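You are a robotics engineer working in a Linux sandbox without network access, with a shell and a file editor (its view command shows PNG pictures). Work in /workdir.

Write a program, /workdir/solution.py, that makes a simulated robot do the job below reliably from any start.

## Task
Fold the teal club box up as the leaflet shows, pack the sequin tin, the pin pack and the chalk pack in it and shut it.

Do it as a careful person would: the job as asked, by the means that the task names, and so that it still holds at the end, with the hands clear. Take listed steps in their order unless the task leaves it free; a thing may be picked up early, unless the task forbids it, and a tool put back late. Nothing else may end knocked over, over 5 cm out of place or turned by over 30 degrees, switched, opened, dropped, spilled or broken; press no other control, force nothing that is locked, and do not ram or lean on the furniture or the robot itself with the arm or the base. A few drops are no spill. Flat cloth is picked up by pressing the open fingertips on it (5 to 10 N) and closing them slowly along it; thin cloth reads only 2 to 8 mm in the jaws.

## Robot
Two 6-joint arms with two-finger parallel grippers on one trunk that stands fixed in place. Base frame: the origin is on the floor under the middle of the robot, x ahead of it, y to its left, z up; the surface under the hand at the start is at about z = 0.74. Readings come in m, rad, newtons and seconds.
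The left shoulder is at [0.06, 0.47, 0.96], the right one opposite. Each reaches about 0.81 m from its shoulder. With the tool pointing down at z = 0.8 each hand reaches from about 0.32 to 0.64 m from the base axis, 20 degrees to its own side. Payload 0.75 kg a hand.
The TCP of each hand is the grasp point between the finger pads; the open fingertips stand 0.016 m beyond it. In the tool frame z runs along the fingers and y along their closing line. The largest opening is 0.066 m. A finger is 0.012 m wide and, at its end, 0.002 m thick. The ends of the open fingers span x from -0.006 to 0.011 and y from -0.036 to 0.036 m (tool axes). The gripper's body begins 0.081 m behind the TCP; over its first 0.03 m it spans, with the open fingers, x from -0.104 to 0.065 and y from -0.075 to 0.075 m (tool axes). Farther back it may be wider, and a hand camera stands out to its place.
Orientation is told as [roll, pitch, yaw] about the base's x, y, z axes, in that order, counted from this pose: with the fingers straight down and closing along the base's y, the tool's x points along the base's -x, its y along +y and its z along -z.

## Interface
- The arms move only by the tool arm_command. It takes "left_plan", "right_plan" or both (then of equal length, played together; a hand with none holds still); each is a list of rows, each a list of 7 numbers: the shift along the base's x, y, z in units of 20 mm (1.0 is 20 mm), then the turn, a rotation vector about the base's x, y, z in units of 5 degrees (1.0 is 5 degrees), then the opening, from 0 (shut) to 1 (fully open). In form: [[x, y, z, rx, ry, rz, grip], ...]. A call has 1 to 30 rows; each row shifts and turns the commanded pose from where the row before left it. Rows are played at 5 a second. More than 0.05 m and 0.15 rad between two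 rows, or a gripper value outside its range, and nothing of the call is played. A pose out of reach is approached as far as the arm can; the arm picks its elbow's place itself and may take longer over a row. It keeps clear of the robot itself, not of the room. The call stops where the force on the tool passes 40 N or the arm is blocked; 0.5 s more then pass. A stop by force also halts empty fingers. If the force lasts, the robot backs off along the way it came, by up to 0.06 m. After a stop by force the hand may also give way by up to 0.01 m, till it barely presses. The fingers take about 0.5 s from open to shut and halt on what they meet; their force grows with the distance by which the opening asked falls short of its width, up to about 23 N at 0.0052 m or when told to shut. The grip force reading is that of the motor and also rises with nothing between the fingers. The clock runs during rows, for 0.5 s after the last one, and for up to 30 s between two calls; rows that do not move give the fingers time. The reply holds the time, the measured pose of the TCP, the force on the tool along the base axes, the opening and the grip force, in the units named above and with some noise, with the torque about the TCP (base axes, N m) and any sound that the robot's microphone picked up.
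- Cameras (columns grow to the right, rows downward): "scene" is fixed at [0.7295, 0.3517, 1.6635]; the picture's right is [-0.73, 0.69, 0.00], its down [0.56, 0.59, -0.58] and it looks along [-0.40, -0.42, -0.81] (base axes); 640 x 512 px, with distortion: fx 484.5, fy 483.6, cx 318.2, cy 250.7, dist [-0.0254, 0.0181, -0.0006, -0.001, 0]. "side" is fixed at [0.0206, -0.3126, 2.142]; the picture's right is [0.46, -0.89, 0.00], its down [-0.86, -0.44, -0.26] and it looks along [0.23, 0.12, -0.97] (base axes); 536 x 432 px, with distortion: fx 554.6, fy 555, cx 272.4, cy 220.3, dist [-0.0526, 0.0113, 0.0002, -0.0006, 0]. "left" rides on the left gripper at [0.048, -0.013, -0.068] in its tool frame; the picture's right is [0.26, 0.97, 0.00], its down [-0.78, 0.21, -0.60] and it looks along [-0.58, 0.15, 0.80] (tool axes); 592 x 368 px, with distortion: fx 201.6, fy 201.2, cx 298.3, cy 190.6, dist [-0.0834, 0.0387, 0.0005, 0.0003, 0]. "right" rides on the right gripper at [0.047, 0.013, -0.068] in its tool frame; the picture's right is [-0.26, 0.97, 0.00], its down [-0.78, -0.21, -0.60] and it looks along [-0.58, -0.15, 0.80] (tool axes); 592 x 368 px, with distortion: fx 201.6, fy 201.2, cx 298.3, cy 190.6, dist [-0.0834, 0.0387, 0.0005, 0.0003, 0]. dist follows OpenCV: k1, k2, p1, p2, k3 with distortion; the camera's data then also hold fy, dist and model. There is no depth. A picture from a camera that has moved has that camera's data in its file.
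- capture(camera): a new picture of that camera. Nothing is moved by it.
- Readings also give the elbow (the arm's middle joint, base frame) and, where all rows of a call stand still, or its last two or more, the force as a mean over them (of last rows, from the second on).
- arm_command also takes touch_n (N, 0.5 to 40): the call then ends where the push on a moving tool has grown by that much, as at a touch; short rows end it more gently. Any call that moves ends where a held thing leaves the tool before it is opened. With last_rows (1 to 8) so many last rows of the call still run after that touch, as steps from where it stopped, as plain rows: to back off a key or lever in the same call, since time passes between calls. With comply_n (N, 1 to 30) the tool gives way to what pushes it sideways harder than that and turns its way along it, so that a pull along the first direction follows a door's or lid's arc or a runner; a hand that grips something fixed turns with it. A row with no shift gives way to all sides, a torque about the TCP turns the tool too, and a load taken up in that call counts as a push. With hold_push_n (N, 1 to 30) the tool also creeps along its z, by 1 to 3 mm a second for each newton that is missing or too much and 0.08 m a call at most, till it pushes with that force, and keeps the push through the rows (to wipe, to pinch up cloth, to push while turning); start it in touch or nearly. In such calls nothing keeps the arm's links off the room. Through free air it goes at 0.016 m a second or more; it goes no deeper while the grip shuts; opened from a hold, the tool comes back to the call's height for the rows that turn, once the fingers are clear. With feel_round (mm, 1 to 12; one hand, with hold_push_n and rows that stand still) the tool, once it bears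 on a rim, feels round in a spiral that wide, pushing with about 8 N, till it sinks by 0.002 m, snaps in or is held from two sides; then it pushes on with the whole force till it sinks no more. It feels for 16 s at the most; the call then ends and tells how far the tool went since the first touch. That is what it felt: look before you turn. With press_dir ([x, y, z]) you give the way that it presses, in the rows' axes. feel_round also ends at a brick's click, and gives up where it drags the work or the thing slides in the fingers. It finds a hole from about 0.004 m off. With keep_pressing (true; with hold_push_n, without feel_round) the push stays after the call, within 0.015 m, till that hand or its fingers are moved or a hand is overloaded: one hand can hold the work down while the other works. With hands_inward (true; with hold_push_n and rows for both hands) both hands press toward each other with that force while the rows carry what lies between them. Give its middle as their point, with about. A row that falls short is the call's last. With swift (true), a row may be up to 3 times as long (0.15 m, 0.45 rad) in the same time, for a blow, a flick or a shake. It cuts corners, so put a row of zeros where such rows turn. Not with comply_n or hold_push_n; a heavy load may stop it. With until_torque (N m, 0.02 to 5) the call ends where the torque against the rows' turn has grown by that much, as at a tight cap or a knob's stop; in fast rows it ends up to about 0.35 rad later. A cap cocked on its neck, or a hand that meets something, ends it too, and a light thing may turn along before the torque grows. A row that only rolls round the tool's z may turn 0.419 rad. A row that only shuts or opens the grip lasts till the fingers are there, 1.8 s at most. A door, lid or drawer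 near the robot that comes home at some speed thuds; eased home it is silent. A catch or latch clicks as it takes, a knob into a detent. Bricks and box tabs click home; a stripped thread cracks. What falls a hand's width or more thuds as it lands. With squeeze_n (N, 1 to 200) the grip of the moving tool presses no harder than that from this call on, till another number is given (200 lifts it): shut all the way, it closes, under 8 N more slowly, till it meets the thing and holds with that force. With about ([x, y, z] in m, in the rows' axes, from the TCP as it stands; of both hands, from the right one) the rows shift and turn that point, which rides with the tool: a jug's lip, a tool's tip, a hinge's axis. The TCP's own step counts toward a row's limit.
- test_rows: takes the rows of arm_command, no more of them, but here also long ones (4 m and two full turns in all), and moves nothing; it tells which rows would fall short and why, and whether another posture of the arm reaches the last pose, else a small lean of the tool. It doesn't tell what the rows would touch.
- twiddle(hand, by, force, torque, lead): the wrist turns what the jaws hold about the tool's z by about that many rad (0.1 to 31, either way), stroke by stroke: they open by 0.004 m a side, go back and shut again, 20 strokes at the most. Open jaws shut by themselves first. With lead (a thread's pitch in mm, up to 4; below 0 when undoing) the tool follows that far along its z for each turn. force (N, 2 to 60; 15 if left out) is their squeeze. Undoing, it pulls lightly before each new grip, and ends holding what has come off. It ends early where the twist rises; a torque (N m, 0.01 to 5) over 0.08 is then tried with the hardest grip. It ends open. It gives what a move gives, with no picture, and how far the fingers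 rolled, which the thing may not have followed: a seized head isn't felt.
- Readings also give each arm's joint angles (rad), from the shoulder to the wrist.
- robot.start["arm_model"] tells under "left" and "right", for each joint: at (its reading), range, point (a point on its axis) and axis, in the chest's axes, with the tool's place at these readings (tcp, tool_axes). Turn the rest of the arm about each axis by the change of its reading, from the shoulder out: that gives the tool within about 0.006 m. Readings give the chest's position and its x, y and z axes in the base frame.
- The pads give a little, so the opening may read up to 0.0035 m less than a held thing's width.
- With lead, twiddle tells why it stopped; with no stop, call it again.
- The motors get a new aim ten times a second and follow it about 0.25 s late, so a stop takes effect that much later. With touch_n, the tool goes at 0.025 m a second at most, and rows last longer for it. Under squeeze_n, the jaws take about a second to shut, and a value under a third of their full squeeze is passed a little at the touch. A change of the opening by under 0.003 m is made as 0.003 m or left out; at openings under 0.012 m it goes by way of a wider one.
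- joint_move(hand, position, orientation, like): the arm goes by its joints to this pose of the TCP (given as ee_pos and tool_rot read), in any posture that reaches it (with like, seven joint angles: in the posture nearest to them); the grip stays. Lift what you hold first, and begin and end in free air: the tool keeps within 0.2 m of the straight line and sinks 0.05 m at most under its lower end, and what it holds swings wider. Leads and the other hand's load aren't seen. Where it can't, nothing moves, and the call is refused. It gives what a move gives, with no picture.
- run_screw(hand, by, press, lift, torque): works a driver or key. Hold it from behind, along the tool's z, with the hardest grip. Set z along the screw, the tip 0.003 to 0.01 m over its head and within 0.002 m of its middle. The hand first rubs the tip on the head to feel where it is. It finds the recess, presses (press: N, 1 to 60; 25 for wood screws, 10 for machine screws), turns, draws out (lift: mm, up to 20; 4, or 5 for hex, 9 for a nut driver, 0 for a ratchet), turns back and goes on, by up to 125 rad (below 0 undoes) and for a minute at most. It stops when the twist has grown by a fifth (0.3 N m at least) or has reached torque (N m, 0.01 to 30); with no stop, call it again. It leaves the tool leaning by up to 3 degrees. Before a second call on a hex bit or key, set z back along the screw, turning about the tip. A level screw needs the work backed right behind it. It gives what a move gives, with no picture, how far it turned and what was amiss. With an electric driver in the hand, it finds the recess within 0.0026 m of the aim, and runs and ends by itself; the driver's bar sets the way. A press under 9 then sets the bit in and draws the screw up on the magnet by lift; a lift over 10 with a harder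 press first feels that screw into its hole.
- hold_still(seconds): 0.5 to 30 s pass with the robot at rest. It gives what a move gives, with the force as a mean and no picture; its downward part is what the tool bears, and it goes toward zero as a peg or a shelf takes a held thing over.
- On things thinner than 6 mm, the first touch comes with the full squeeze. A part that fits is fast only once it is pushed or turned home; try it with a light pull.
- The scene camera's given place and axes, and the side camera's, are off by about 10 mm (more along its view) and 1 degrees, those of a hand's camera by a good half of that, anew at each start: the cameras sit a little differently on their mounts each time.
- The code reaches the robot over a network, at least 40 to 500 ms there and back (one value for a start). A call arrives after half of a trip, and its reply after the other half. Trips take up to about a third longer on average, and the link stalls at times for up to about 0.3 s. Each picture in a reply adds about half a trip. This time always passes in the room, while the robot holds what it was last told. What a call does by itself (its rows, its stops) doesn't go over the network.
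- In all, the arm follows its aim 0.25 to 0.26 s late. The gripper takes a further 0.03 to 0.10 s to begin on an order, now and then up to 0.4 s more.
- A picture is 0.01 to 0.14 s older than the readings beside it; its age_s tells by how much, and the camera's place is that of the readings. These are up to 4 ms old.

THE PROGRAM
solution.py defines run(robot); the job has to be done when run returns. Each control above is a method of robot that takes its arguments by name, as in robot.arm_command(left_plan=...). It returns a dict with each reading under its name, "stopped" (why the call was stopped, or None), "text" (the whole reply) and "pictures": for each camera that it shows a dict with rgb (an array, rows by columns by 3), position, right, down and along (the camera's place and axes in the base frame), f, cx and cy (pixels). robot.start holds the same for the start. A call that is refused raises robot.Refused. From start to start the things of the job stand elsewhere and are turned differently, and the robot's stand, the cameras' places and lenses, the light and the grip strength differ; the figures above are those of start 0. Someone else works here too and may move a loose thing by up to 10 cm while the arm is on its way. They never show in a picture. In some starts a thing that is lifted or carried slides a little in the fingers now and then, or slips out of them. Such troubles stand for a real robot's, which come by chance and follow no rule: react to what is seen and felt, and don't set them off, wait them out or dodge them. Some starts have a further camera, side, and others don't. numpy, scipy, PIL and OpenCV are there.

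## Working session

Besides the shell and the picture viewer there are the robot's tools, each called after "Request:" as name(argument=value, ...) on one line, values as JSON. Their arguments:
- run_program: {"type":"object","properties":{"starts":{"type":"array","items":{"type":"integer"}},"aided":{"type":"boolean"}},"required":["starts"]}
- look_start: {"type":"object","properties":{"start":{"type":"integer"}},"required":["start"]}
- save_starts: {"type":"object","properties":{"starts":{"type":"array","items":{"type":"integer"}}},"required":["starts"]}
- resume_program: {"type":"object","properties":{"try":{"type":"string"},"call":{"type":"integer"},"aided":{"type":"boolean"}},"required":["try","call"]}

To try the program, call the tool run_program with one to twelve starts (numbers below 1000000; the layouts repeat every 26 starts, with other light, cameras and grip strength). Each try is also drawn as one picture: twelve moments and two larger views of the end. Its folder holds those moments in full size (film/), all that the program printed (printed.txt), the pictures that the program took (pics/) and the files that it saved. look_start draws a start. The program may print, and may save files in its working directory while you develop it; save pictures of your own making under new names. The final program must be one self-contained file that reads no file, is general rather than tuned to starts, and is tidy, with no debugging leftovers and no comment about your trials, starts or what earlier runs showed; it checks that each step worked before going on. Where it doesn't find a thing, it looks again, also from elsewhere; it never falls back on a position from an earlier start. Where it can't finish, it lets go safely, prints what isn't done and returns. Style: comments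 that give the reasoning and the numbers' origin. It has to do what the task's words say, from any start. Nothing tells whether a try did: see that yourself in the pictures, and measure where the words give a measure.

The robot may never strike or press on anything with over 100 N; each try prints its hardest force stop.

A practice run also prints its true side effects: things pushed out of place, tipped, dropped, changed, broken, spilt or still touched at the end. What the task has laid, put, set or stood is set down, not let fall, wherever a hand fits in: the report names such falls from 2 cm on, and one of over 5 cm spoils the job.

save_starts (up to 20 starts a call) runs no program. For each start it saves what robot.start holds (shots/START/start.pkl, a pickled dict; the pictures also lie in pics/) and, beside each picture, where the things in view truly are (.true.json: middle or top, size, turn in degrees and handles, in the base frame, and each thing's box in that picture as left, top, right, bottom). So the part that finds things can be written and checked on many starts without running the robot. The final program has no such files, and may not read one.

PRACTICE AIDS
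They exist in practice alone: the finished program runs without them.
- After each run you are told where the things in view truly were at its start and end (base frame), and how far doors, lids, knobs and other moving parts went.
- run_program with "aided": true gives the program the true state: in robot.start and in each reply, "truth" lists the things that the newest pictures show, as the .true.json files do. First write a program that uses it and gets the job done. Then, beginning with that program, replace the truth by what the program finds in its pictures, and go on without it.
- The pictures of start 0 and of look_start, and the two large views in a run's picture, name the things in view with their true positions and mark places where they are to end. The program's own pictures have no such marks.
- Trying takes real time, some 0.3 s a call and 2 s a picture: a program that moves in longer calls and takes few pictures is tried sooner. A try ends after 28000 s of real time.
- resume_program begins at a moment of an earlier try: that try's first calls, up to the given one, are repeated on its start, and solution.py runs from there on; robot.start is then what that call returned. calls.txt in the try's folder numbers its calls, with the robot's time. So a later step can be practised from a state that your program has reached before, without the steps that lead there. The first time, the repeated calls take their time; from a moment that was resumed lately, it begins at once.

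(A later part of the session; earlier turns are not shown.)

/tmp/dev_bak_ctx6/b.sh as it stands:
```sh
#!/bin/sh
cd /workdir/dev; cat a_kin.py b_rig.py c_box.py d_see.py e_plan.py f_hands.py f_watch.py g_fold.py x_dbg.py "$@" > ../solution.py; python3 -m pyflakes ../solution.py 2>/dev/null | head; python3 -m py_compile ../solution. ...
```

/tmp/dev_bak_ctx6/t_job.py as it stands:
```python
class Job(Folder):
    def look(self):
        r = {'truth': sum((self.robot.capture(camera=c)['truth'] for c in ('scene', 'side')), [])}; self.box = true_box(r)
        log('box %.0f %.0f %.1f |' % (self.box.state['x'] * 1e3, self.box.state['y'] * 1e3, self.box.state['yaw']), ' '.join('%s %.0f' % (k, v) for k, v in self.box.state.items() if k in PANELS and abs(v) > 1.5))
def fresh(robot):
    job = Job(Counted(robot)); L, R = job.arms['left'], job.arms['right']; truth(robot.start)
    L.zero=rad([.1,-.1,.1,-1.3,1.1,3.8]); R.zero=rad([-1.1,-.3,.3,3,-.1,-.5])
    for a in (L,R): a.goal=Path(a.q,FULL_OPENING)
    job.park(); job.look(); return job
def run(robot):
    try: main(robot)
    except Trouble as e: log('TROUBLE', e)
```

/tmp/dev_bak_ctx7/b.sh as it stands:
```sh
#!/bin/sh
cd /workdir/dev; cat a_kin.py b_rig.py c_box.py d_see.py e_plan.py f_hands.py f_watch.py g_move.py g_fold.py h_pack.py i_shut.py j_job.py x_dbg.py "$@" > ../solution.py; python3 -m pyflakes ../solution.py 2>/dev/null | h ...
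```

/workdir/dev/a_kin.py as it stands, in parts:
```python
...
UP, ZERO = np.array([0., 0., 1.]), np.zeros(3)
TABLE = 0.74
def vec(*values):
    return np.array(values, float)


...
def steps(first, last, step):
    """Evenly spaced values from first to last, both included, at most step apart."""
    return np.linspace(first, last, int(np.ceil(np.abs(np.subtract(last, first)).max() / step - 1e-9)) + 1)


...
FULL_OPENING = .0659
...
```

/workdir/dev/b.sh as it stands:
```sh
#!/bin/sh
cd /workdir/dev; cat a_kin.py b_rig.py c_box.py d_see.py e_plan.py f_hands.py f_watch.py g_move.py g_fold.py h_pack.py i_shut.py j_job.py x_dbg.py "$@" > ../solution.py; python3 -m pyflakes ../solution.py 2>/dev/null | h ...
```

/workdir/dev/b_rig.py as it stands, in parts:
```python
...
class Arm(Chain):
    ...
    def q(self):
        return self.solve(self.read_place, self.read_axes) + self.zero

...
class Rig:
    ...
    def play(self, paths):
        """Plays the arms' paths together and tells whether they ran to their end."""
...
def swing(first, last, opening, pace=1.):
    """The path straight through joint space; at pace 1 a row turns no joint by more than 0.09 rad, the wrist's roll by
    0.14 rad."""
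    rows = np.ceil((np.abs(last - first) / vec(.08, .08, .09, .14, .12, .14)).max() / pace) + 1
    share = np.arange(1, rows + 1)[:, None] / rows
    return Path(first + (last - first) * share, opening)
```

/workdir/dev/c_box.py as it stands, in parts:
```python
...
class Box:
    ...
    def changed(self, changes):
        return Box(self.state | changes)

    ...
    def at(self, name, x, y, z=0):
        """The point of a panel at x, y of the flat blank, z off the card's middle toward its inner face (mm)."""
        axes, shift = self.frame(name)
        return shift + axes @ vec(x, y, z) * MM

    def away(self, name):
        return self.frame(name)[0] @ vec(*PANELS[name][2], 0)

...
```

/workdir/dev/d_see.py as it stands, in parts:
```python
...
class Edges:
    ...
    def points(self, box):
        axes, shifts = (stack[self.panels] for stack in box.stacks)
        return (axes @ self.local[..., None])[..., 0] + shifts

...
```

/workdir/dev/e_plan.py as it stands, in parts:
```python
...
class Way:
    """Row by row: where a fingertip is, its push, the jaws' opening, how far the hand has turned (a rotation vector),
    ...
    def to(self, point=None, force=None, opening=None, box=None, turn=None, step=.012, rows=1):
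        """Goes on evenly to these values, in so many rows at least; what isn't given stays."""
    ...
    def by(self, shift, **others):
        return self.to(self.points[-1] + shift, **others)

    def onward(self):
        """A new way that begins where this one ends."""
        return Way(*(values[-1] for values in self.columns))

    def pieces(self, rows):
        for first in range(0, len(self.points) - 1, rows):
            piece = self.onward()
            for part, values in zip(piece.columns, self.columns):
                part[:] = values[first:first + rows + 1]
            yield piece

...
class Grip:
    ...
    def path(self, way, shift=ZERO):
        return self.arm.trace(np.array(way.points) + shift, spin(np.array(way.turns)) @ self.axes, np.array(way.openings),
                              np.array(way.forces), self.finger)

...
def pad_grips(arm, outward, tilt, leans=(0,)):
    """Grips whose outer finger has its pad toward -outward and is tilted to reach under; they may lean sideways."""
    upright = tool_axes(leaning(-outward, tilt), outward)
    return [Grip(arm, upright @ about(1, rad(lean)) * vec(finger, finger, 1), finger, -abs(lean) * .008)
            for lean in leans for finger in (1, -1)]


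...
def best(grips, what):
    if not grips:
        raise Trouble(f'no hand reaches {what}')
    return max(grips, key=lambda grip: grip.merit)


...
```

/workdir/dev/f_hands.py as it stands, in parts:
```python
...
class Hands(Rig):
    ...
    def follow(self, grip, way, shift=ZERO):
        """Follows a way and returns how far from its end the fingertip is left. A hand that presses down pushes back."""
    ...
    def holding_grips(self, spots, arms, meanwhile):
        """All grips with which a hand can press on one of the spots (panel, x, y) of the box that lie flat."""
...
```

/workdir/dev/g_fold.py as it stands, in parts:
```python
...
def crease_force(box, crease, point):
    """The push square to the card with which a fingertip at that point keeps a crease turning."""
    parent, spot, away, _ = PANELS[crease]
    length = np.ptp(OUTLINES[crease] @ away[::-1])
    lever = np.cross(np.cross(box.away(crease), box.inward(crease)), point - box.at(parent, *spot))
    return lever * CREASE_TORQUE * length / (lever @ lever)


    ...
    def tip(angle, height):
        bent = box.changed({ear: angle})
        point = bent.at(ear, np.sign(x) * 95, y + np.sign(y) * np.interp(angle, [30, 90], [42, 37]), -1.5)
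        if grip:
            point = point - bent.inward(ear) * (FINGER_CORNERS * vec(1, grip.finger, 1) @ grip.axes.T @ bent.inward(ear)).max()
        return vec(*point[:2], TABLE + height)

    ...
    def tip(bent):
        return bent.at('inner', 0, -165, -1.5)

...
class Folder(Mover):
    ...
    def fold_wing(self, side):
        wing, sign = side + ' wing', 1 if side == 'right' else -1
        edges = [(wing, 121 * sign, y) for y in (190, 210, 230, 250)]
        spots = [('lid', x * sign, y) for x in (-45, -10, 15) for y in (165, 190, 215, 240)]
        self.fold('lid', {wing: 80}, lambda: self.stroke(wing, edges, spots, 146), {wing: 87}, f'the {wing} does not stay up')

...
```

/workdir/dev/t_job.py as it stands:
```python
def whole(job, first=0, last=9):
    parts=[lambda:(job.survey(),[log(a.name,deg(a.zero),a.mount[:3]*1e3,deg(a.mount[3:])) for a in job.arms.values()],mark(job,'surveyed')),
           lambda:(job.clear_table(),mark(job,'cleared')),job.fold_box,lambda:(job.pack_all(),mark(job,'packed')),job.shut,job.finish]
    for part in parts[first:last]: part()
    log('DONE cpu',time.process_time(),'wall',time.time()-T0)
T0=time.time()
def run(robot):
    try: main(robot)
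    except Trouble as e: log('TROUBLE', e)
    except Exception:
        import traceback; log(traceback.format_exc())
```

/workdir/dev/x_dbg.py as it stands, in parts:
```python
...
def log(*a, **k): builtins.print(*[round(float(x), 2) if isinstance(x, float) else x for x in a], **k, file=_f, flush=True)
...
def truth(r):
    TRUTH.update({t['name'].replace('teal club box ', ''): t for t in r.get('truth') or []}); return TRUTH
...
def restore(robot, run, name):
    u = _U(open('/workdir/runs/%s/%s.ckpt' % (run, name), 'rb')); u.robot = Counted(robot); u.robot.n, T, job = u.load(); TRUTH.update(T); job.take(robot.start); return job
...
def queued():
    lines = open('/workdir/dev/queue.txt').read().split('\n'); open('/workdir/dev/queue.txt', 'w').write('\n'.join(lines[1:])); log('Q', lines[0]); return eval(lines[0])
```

Request:
resume_program(try="062_start123", call=373, aided=true)

```text
start 123: the program ran to its end; ended at 1056 s after 23 calls; force stops 0; side effects: club box lid is still touched; picture: runs/072_start123/film.png
truly, at the start (base frame, m): teal club box middle [0.452, -0.049, 0.741], turned -152.0 degrees; sequin tin middle [0.41, -0.432, 0.75], turned 52.0 degrees; teal club box inside top [0.453, -0.051, 0.743], turned -152.0 degrees; pin pack middle [0.37, -0.29, 0.75], turned -133.0 degrees; chalk pack middle [0.614, 0.24, 0.749], turned 87.0 degrees; teal club box wall top middle [0.389, 0.068, 0.741], turned to -0.0 degrees (shut 90.0, open 0.0); teal club box front wall middle [0.402, 0.044, 0.741], turned to -0.0 degrees (shut 90.0, open 0.0); teal club box inner wall middle [0.376, 0.092, 0.741], turned to 0.0 degrees (shut 90.0, open 0.0); teal club box right front ear middle [0.304, -0.006, 0.741], turned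 to -0.0 degrees (shut 90.0, open 0.0); teal club box right lid wing middle [0.462, -0.281, 0.741], turned to 0.0 degrees (shut 90.0, open 0.0); teal club box right back ear middle [0.404, -0.194, 0.741], turned to 0.0 degrees (shut 90.0, open 0.0); teal club box left front ear middle [0.499, 0.098, 0.741], turned to -0.0 degrees (shut 90.0, open 0.0); teal club box right side middle [0.354, -0.101, 0.741], turned to 0.0 degrees (shut 90.0, open 0.0); teal club box lid middle [0.549, -0.231, 0.741], turned to 0.0 degrees (shut 90.0, open 0.0); teal club box left side middle [0.549, 0.003, 0.741], turned to 0.0 degrees (shut 90.0, open 0.0); teal club box back wall middle [0.502, -0.142, 0.741], turned to -0.0 degrees (shut 90.0, open 0.0)
truly, at the end (base frame, m): teal club box middle [0.427, 0.126, 0.742], turned 173.0 degrees; sequin tin middle [0.41, -0.432, 0.75], turned 52.0 degrees; teal club box inside top [0.426, 0.125, 0.743], turned 173.0 degrees; pin pack middle [0.358, -0.355, 0.75], turned 180.0 degrees; chalk pack middle [0.614, 0.24, 0.749], turned 87.0 degrees; teal club box right lid wing middle [0.302, -0.069, 0.742], turned to 0.1 degrees (shut 90.0, open 0.0); teal club box lid middle [0.402, -0.079, 0.741], turned to 0.0 degrees (shut 90.0, open 0.0); teal club box left lid wing middle [0.501, -0.094, 0.741], turned to 0.0 degrees (shut 90.0, open 0.0); teal club box lid flap middle [0.392, -0.161, 0.76], turned to 69.7 degrees (shut 90.0, open 0.0); teal club box back wall middle [0.414, 0.021, 0.741], turned to -0.0 degrees (shut 90.0, open 0.0); teal club box right back ear middle [0.357, 0.055, 0.766], turned to 88.6 degrees (shut 90.0, open 0.0); teal club box left back ear middle [0.477, 0.043, 0.766], turned to 94.3 degrees (shut 90.0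, open 0.0); teal club box right side middle [0.34, 0.137, 0.766], turned to 88.7 degrees (shut 90.0, open 0.0); teal club box left side middle [0.513, 0.116, 0.766], turned to 88.7 degrees (shut 90.0, open 0.0); teal club box right front ear middle [0.379, 0.211, 0.766], turned to 89.6 degrees (shut 90.0, open 0.0); teal club box inner wall middle [0.436, 0.2, 0.767], turned to 98.5 degrees (shut 90.0, open 0.0)
truly, parts that move: teal club box wall top turns from 90 (shut) to 0 (open) degrees: -0 at the start, -0 to 97.3 on the way, 80.5 at the end; teal club box front wall turns from 90 (shut) to 0 (open) degrees: -0 at the start, -0 to 95.7 on the way, 89.5 at the end; teal club box inner wall turns from 90 (shut) to 0 (open) degrees: 0 at the start, -0.4 to 108 on the way, 98.5 at the end; teal club box right front ear turns from 90 (shut) to 0 (open) degrees: -0 at the start, -32.4 to 158 on the way, 89.6 at the end; teal club box right lid wing turns from 90 (shut) to 0 (open) degrees: 0 at the start, 0 to 0.1 on the way, 0.1 at the end; teal club box right back ear turns from 90 (shut) to 0 (open) degrees: 0 at the start, -32.3 to 157 on the way, 88.6 at the end; teal club box left front ear turns from 90 (shut) to 0 (open) degrees: -0 at the start, -35.1 to 140.8 on the way, 89.6 at the end; teal club box right side turns from 90 (shut) to 0 (open) degrees: 0 at the start, 0 to 147.9 on the way, 88.7 at the end
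```

```bash
cd /workdir/runs; cat 072_start123/out.txt | grep -v "^fit\|^confirm\|^item\|^ " | cut -c1-160
```

```text
box c331 1023s q95 419 134 -185.8 (-7 7 0.8) front 90 top 81 inner 98 flap 68 rs 90 rfe 89 rbe 87 ls 88 lfe 89 lbe 93
=== mark ready call 331 1023s
pair 4 1005 0.57 right 0.75 0.8 29.28
tight route left 22.36 25.0
hold 1036s l tip 49.9 206.9 -1.1 | miss 0.5 -2.4 -4.1 | F -1 -1 23 |  | box 426.1 127.0 173.4 0.0
axes [   0.   -99.    13.9 -100.    -0.    -0.     0.   -13.9  -99. ] 1 [ 36.5  59.2  49.9   5.5  76.9 130.7]
touch 1043s r tip -117.5 243.8 2.8 | miss -0.4 2.0 2.8 | F -7 -3 -2 | 3.1
touch 1044s r tip -117.7 243.2 0.8 | miss 0.1 2.5 0.9 | F -9 0 3 | -0.0
touch 1046s r tip -117.0 243.6 1.5 | miss 0.8 3.2 1.6 | F -12 3 -1 | 0.3
=== mark touched call 339 1046s
lift 3 1047s r tip -71.1 203.5 13.0 | miss 45.8 -37.0 9.6 | F -1 -4 -1 | 0.0
lift 9 1048s r tip -74.1 207.8 14.9 | miss 42.6 -32.6 7.7 | F -3 -3 -2 | 0.0
lift 14 1050s r tip -72.7 209.5 16.6 | miss 43.4 -31.0 5.5 | F -3 -3 -2 | 0.0
lift 20 1051s r tip -72.0 210.3 18.2 | miss 43.1 -30.2 3.4 | F -3 -3 -1 | 0.0
lift 26 1052s r tip -70.4 212.1 19.7 | miss 43.3 -28.4 1.3 | F -2 -3 -1 | 0.0
lift 31 1053s r tip -68.5 213.7 20.3 | miss 43.4 -26.9 -1.6 | F -1 -1 -2 | 0.0
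lift 37 1054s r tip -65.6 214.6 21.7 | miss 44.3 -26.0 -3.4 | F -1 -2 -1 | 0.0
lift 40 1055s r tip -65.3 214.6 22.0 | miss 43.5 -26.0 -4.7 | F -2 -3 -1 | 0.0
lift 40 1056s r tip -64.9 215.0 22.2 | miss 43.9 -25.6 -4.5 | F -0 -1 -0 | 0.0
Traceback (most recent call last):
ValueError
```

```bash
cd /workdir/dev; cat > t_pry.py <<'E'
def trial_ways(box, crease, edge, held, push=12, ramp=0, aside_on=1, top=12, down2=4, lift0=.6):
    foot, out = box.at(*edge, -1.5), box.away(crease)
    aside = ((held - foot) / ((foot - held) @ out) + out) * vec(1, 1, 0) * aside_on
    down = Way(box, foot + out * .008 + UP * .025, FULL_OPENING).by(-UP * .02)
    touch = down.onward().by(-UP * .005, force=-UP * 4, rows=2).to(foot, -out * 4 - UP * 4, step=.003)
    for forward, downward, rows in (7, 4, 2), (7, 11, 3), (push, 11, 2), (push, down2, 3):
        touch.to(force=(aside - out) * forward - UP * downward, rows=rows)
    lift = touch.onward()
    if ramp: lift.to(force=(aside - out) * push + UP * 2, rows=ramp)
    for angle in steps(0, top, 3):
        bent = box.changed({crease: angle}); point = bent.at(*edge, -1.5)
        lift.to(point, crease_force(bent, crease, point) * min(1, lift0 + angle / 10) + (aside - bent.away(crease)) * push, box=bent)
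    return down, touch, lift
def main(robot):
    job = self = restore(robot, '072_start123', 'ready'); box = job.box; wing = 'left wing'; edge = (wing, -121, 250); out = box.away(wing); arm = job.lid_hand
    holder = best(job.holding_grips([('lid', 45, 215)], [job.front_hand], []), '') if 0 else None
    pairs = []
    def stop(self, grip, ways, out): pairs.append(grip); raise ValueError
    Folder.pry = stop
    try: job.fold_wing('left')
    except ValueError: pass
    finger = pairs[0].finger; held = job.holds[job.front_hand].ways[0].points[-1]
    ang = lambda: truth(job.reply)['left lid wing']['now']
    for v in queued():
        v = dict(v); tag = str(v); tilt = v.pop('tilt', 8); use = v.pop('shift', 1); piece = v.pop('piece', 0)
        grip = [g for g in pad_grips(arm, out, tilt) if g.finger == finger][0]
        down, touch, lift = trial_ways(box, wing, edge, held, **v)
        job.play({arm: swing(arm.goal.q[-1], grip.path(down).q[0], FULL_OPENING)})
        job.follow(grip, down); miss = job.follow(grip, touch); s = '%s | z %.1f y %.1f w %.1f F %s' % (tag, miss[2] * 1e3, miss @ box.axes[:, 1] * 1e3, ang(), np.round(arm.force @ box.axes))
        shift = out * (miss @ out) + UP * miss[2] * use
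        for p in lift.pieces(piece or 99):
            m = job.follow(grip, p, shift); s += ' | %.1f z%.1f' % (ang(), (grip.tip()[2] - TABLE) * 1e3) + (' y%.1f F %s' % (m @ box.axes[:, 1] * 1e3, np.round(arm.force @ box.axes)) if piece else '')
            if m @ out < -.012: s += ' SLIP'; break
        log(s)
        job.follow(grip, lift.onward().to(force=ZERO, rows=3).by(UP * .012 + out * .008, rows=2))
E
./b.sh t_job.py t_pry.py; echo "[{},{},dict(piece=1),dict(ramp=6),dict(ramp=6),dict(ramp=6,piece=2),dict(push=8),dict(push=8),dict(push=16),dict(push=16),dict(aside_on=0),dict(aside_on=0),dict(tilt=16),dict(tilt=16),dict(tilt=2),dict(tilt=2),dict(shift=0),dict(shift=0),{},{}]" > queue.txt; grep -n " 102[2-4]\.[0-9] s" ../runs/072_start123/calls.txt
```

```text
376:376 1022.6 s arm_command
377:377 1022.8 s capture
378:378 1023.1 s capture
379:379 1023.4 s capture
```

```bash
cd /workdir/dev; ls -la; cat queue.txt; cat t_pry.py; cat b.sh; wc -l *.py
```

```text
total 380
drwxr-xr-x 3 agent agent  4096 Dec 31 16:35 .
drwxr-xr-x 8 agent agent  4096 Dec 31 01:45 ..
-rw-r--r-- 1 agent agent  7687 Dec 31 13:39 a_kin.py
-rw-r--r-- 1 agent agent  1893 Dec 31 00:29 arms0.py
-rwxr-xr-x 1 agent agent   272 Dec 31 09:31 b.sh
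-rw-r--r-- 1 agent agent  8704 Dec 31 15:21 b_rig.py
-rw-r--r-- 1 agent agent  1541 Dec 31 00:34 box0.py
-rw-r--r-- 1 agent agent  7165 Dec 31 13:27 c_box.py
-rw-r--r-- 1 agent agent  1117 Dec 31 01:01 cal1.py
-rw-r--r-- 1 agent agent  2010 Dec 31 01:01 cal2.py
-rw-r--r-- 1 agent agent   969 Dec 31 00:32 cam.py
-rw-r--r-- 1 agent agent 20812 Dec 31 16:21 d_see.py
-rw-r--r-- 1 agent agent  1383 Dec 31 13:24 data.py
-rwxr-xr-x 1 agent agent   398 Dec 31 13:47 dg.sh
-rw-r--r-- 1 agent agent  2561 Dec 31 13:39 dry.py
-rw-r--r-- 1 agent agent  9100 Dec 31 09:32 e_plan.py
-rw-r--r-- 1 agent agent  1443 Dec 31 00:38 exp0.py
-rw-r--r-- 1 agent agent  6290 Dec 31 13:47 f_hands.py
-rw-r--r-- 1 agent agent  8464 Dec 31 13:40 f_watch.py
-rw-r--r-- 1 agent agent 21221 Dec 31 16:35 g_fold.py
-rw-r--r-- 1 agent agent  6654 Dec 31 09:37 g_move.py
-rw-r--r-- 1 agent agent  1545 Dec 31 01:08 grip1.py
-rw-r--r-- 1 agent agent  7178 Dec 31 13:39 h_pack.py
-rw-r--r-- 1 agent agent  7343 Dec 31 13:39 i_shut.py
-rw-r--r-- 1 agent agent  1986 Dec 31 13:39 j_job.py
-rw-r--r-- 1 agent agent   663 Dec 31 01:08 k1.py
-rw-r--r-- 1 agent agent  1941 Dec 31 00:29 kin.py
-rw-r--r-- 1 agent agent   432 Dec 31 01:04 lag1.py
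-rw-r--r-- 1 agent agent  1010 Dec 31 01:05 lag2.py
-rw-r--r-- 1 agent agent   538 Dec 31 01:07 lag3.py
-rw-r--r-- 1 agent agent   719 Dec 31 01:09 lay.py
-rw-r--r-- 1 agent agent   751 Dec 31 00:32 mont.py
-rw-r--r-- 1 agent agent   387 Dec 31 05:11 o1.py
-rw-r--r-- 1 agent agent  1168 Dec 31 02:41 o_ear.py
-rw-r--r-- 1 agent agent  1027 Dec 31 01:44 o_map.py
-rw-r--r-- 1 agent agent  1256 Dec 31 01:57 o_map2.py
-rw-r--r-- 1 agent agent   640 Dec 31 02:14 o_map3.py
-rw-r--r-- 1 agent agent   493 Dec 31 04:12 o_rec.py
-rw-r--r-- 1 agent agent   926 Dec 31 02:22 o_stiff.py
-rw-r--r-- 1 agent agent  1383 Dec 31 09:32 off.py
drwxr-xr-x 2 agent agent  4096 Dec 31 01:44 old
-rw-r--r-- 1 agent agent     0 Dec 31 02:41 out.txt
-rw-r--r-- 1 agent agent  3171 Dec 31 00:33 outl.py
-rw-r--r-- 1 agent agent  2437 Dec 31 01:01 outl_lib.py
-rw-r--r-- 1 agent agent   245 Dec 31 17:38 queue.txt
-rw-r--r-- 1 agent agent   108 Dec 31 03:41 t5.py
-rw-r--r-- 1 agent agent  3608 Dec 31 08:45 t6.py
-rw-r--r-- 1 agent agent  4776 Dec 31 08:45 t6_shut.py
-rw-r--r-- 1 agent agent  3608 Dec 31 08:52 t6_tuck.py
-rw-r--r-- 1 agent agent  1587 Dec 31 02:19 t7.py
-rw-r--r-- 1 agent agent    64 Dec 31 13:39 t_all.py
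-rw-r--r-- 1 agent agent   584 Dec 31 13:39 t_job.py
-rw-r--r-- 1 agent agent  2557 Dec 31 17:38 t_pry.py
-rw-r--r-- 1 agent agent   224 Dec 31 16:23 t_roll.py
-rw-r--r-- 1 agent agent   712 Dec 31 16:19 t_roll2.py
-rw-r--r-- 1 agent agent   961 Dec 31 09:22 t_survey.py
-rw-r--r-- 1 agent agent   532 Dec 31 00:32 util.py
-rw-r--r-- 1 agent agent   446 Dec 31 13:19 v1.py
-rw-r--r-- 1 agent agent   887 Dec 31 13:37 v10.py
-rw-r--r-- 1 agent agent   508 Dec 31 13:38 v11.py
-rw-r--r-- 1 agent agent   522 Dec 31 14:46 v12.py
-rw-r--r-- 1 agent agent   401 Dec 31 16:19 v13.py
-rw-r--r-- 1 agent agent   609 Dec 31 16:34 v14.py
-rw-r--r-- 1 agent agent   449 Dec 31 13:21 v2.py
-rw-r--r-- 1 agent agent   992 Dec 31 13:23 v3.py
-rw-r--r-- 1 agent agent   780 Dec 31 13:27 v4.py
-rw-r--r-- 1 agent agent   912 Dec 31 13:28 v5.py
-rw-r--r-- 1 agent agent   717 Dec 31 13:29 v6.py
-rw-r--r-- 1 agent agent  1099 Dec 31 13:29 v7.py
-rw-r--r-- 1 agent agent  1637 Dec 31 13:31 v8.py
-rw-r--r-- 1 agent agent  1266 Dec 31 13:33 v9.py
-rw-r--r-- 1 agent agent  6035 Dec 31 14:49 x_dbg.py
[{},{},dict(piece=1),dict(ramp=6),dict(ramp=6),dict(ramp=6,piece=2),dict(push=8),dict(push=8),dict(push=16),dict(push=16),dict(aside_on=0),dict(aside_on=0),dict(tilt=16),dict(tilt=16),dict(tilt=2),dict(tilt=2),dict(shift=0),dict(shift=0),{},{}]
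def trial_ways(box, crease, edge, held, push=12, ramp=0, aside_on=1, top=12, down2=4, lift0=.6):
    foot, out = box.at(*edge, -1.5), box.away(crease)
    aside = ((held - foot) / ((foot - held) @ out) + out) * vec(1, 1, 0) * aside_on
    down = Way(box, foot + out * .008 + UP * .025, FULL_OPENING).by(-UP * .02)
    touch = down.onward().by(-UP * .005, force=-UP * 4, rows=2).to(foot, -out * 4 - UP * 4, step=.003)
    for forward, downward, rows in (7, 4, 2), (7, 11, 3), (push, 11, 2), (push, down2, 3):
        touch.to(force=(aside - out) * forward - UP * downward, rows=rows)
    lift = touch.onward()
    if ramp: lift.to(force=(aside - out) * push + UP * 2, rows=ramp)
    for angle in steps(0, top, 3):
        bent = box.changed({crease: angle}); point = bent.at(*edge, -1.5)
        lift.to(point, crease_force(bent, crease, point) * min(1, lift0 + angle / 10) + (aside - bent.away(crease)) * push, box=bent)
    return down, touch, lift
def main(robot):
    job = self = restore(robot, '072_start123', 'ready'); box = job.box; wing = 'left wing'; edge = (wing, -121, 250); out = box.away(wing); arm = job.lid_hand
    holder = best(job.holding_grips([('lid', 45, 215)], [job.front_hand], []), '') if 0 else None
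    pairs = []
    def stop(self, grip, ways, out): pairs.append(grip); raise ValueError
    Folder.pry = stop
    try: job.fold_wing('left')
    except ValueError: pass
    finger = pairs[0].finger; held = job.holds[job.front_hand].ways[0].points[-1]
    ang = lambda: truth(job.reply)['left lid wing']['now']
    for v in queued():
        v = dict(v); tag = str(v); tilt = v.pop('tilt', 8); use = v.pop('shift', 1); piece = v.pop('piece', 0)
        grip = [g for g in pad_grips(arm, out, tilt) if g.finger == finger][0]
        down, touch, lift = trial_ways(box, wing, edge, held, **v)
        job.play({arm: swing(arm.goal.q[-1], grip.path(down).q[0], FULL_OPENING)})
        job.follow(grip, down); miss = job.follow(grip, touch); s = '%s | z %.1f y %.1f w %.1f F %s' % (tag, miss[2] * 1e3, miss @ box.axes[:, 1] * 1e3, ang(), np.round(arm.force @ box.axes))
        shift = out * (miss @ out) + UP * miss[2] * use
        for p in lift.pieces(piece or 99):
            m = job.follow(grip, p, shift); s += ' | %.1f z%.1f' % (ang(), (grip.tip()[2] - TABLE) * 1e3) + (' y%.1f F %s' % (m @ box.axes[:, 1] * 1e3, np.round(arm.force @ box.axes)) if piece else '')
            if m @ out < -.012: s += ' SLIP'; break
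        log(s)
        job.follow(grip, lift.onward().to(force=ZERO, rows=3).by(UP * .012 + out * .008, rows=2))
#!/bin/sh
cd /workdir/dev; cat a_kin.py b_rig.py c_box.py d_see.py e_plan.py f_hands.py f_watch.py g_move.py g_fold.py h_pack.py i_shut.py j_job.py x_dbg.py "$@" > ../solution.py; python3 -m pyflakes ../solution.py 2>/dev/null | head; python3 -m py_compile ../solution.py
   166 a_kin.py
    35 arms0.py
   174 b_rig.py
    19 box0.py
   148 c_box.py
    20 cal1.py
    38 cal2.py
    16 cam.py
   353 d_see.py
    27 data.py
    41 dry.py
   185 e_plan.py
    23 exp0.py
   122 f_hands.py
   158 f_watch.py
   358 g_fold.py
   137 g_move.py
    20 grip1.py
   131 h_pack.py
   141 i_shut.py
    55 j_job.py
    15 k1.py
    36 kin.py
    10 lag1.py
    19 lag2.py
    13 lag3.py
    11 lay.py
    15 mont.py
     5 o1.py
    18 o_ear.py
    15 o_map.py
    20 o_map2.py
    11 o_map3.py
    11 o_rec.py
    16 o_stiff.py
    18 off.py
    55 outl.py
    40 outl_lib.py
     4 t5.py
    47 t6.py
    66 t6_shut.py
    47 t6_tuck.py
    20 t7.py
     1 t_all.py
    11 t_job.py
    35 t_pry.py
     3 t_roll.py
    11 t_roll2.py
    12 t_survey.py
    11 util.py
    11 v1.py
    15 v10.py
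     9 v11.py
     9 v12.py
     8 v13.py
    10 v14.py
    10 v2.py
    18 v3.py
    11 v4.py
    14 v5.py
    15 v6.py
    17 v7.py
    21 v8.py
    16 v9.py
    72 x_dbg.py
  3219 total
```

Request:
resume_program(try="072_start123", call=379, aided=true)

```text
start 123: the program ran to its end; ended at 1233 s after 109 calls; force stops 0; side effects: club box lid is still touched; picture: runs/073_start123/film.png
truly, at the start (base frame, m): teal club box middle [0.452, -0.049, 0.741], turned -152.0 degrees; sequin tin middle [0.41, -0.432, 0.75], turned 52.0 degrees; teal club box inside top [0.453, -0.051, 0.743], turned -152.0 degrees; pin pack middle [0.37, -0.29, 0.75], turned -133.0 degrees; chalk pack middle [0.614, 0.24, 0.749], turned 87.0 degrees; teal club box wall top middle [0.389, 0.068, 0.741], turned to -0.0 degrees (shut 90.0, open 0.0); teal club box front wall middle [0.402, 0.044, 0.741], turned to -0.0 degrees (shut 90.0, open 0.0); teal club box inner wall middle [0.376, 0.092, 0.741], turned to 0.0 degrees (shut 90.0, open 0.0); teal club box right front ear middle [0.304, -0.006, 0.741], turned to -0.0 degrees (shut 90.0, open 0.0); teal club box right lid wing middle [0.462, -0.281, 0.741], turned to 0.0 degrees (shut 90.0, open 0.0); teal club box right back ear middle [0.404, -0.194, 0.741], turned to 0.0 degrees (shut 90.0, open 0.0); teal club box left front ear middle [0.499, 0.098, 0.741], turned to -0.0 degrees (shut 90.0, open 0.0); teal club box right side middle [0.354, -0.101, 0.741], turned to 0.0 degrees (shut 90.0, open 0.0); teal club box lid middle [0.549, -0.231, 0.741], turned to 0.0 degrees (shut 90.0, open 0.0); teal club box left side middle [0.549, 0.003, 0.741], turned to 0.0 degrees (shut 90.0,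 open 0.0); teal club box back wall middle [0.502, -0.142, 0.741], turned to -0.0 degrees (shut 90.0, open 0.0)
truly, at the end (base frame, m): teal club box middle [0.432, 0.121, 0.742], turned 171.0 degrees; sequin tin middle [0.41, -0.432, 0.75], turned 52.0 degrees; teal club box inside top [0.432, 0.119, 0.743], turned 171.0 degrees; pin pack middle [0.358, -0.355, 0.75], turned 180.0 degrees; chalk pack middle [0.614, 0.24, 0.749], turned 87.0 degrees; teal club box left lid wing middle [0.492, -0.102, 0.754], turned to 43.5 degrees (shut 90.0, open 0.0); teal club box right lid wing middle [0.299, -0.069, 0.742], turned to 1.4 degrees (shut 90.0, open 0.0); teal club box lid middle [0.398, -0.083, 0.741], turned to 0.1 degrees (shut 90.0, open 0.0); teal club box lid flap middle [0.385, -0.165, 0.76], turned to 69.7 degrees (shut 90.0, open 0.0); teal club box back wall middle [0.415, 0.016, 0.742], turned to -0.1 degrees (shut 90.0, open 0.0); teal club box right back ear middle [0.36, 0.053, 0.766], turned to 88.6 degrees (shut 90.0, open 0.0); teal club box left back ear middle [0.479, 0.036, 0.766], turned to 94.2 degrees (shut 90.0, open 0.0); teal club box right side middle [0.347, 0.135, 0.766], turned to 88.7 degrees (shut 90.0, open 0.0); teal club box left side middle [0.518, 0.106, 0.766], turned to 88.7 degrees (shut 90.0, open 0.0); club box leaflet middle [0.751, -0.049, 0.873], turned -75.0 degrees; teal club box inner wall middle [0.445, 0.194, 0.767], turned to 98.5 degrees (shut 90.0, open 0.0)
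truly, parts that move: teal club box wall top turns from 90 (shut) to 0 (open) degrees: -0 at the start, -0 to 80.5 on the way, 80.5 at the end; teal club box front wall turns from 90 (shut) to 0 (open) degrees: -0 at the start, -0 to 89.5 on the way, 89.5 at the end; teal club box inner wall turns from 90 (shut) to 0 (open) degrees: 0 at the start, 0 to 98.5 on the way, 98.5 at the end; teal club box right front ear turns from 90 (shut) to 0 (open) degrees: -0 at the start, -0 to 89.6 on the way, 89.6 at the end; teal club box right lid wing turns from 90 (shut) to 0 (open) degrees: 0 at the start, 0 to 1.8 on the way, 1.4 at the end; teal club box right back ear turns from 90 (shut) to 0 (open) degrees: 0 at the start, 0 to 88.7 on the way, 88.6 at the end; teal club box left front ear turns from 90 (shut) to 0 (open) degrees: -0 at the start, -0 to -0 on the way, -0 at the end; teal club box right side turns from 90 (shut) to 0 (open) degrees: 0 at the start, 0 to 88.7 on the way, 88.7 at the end
```

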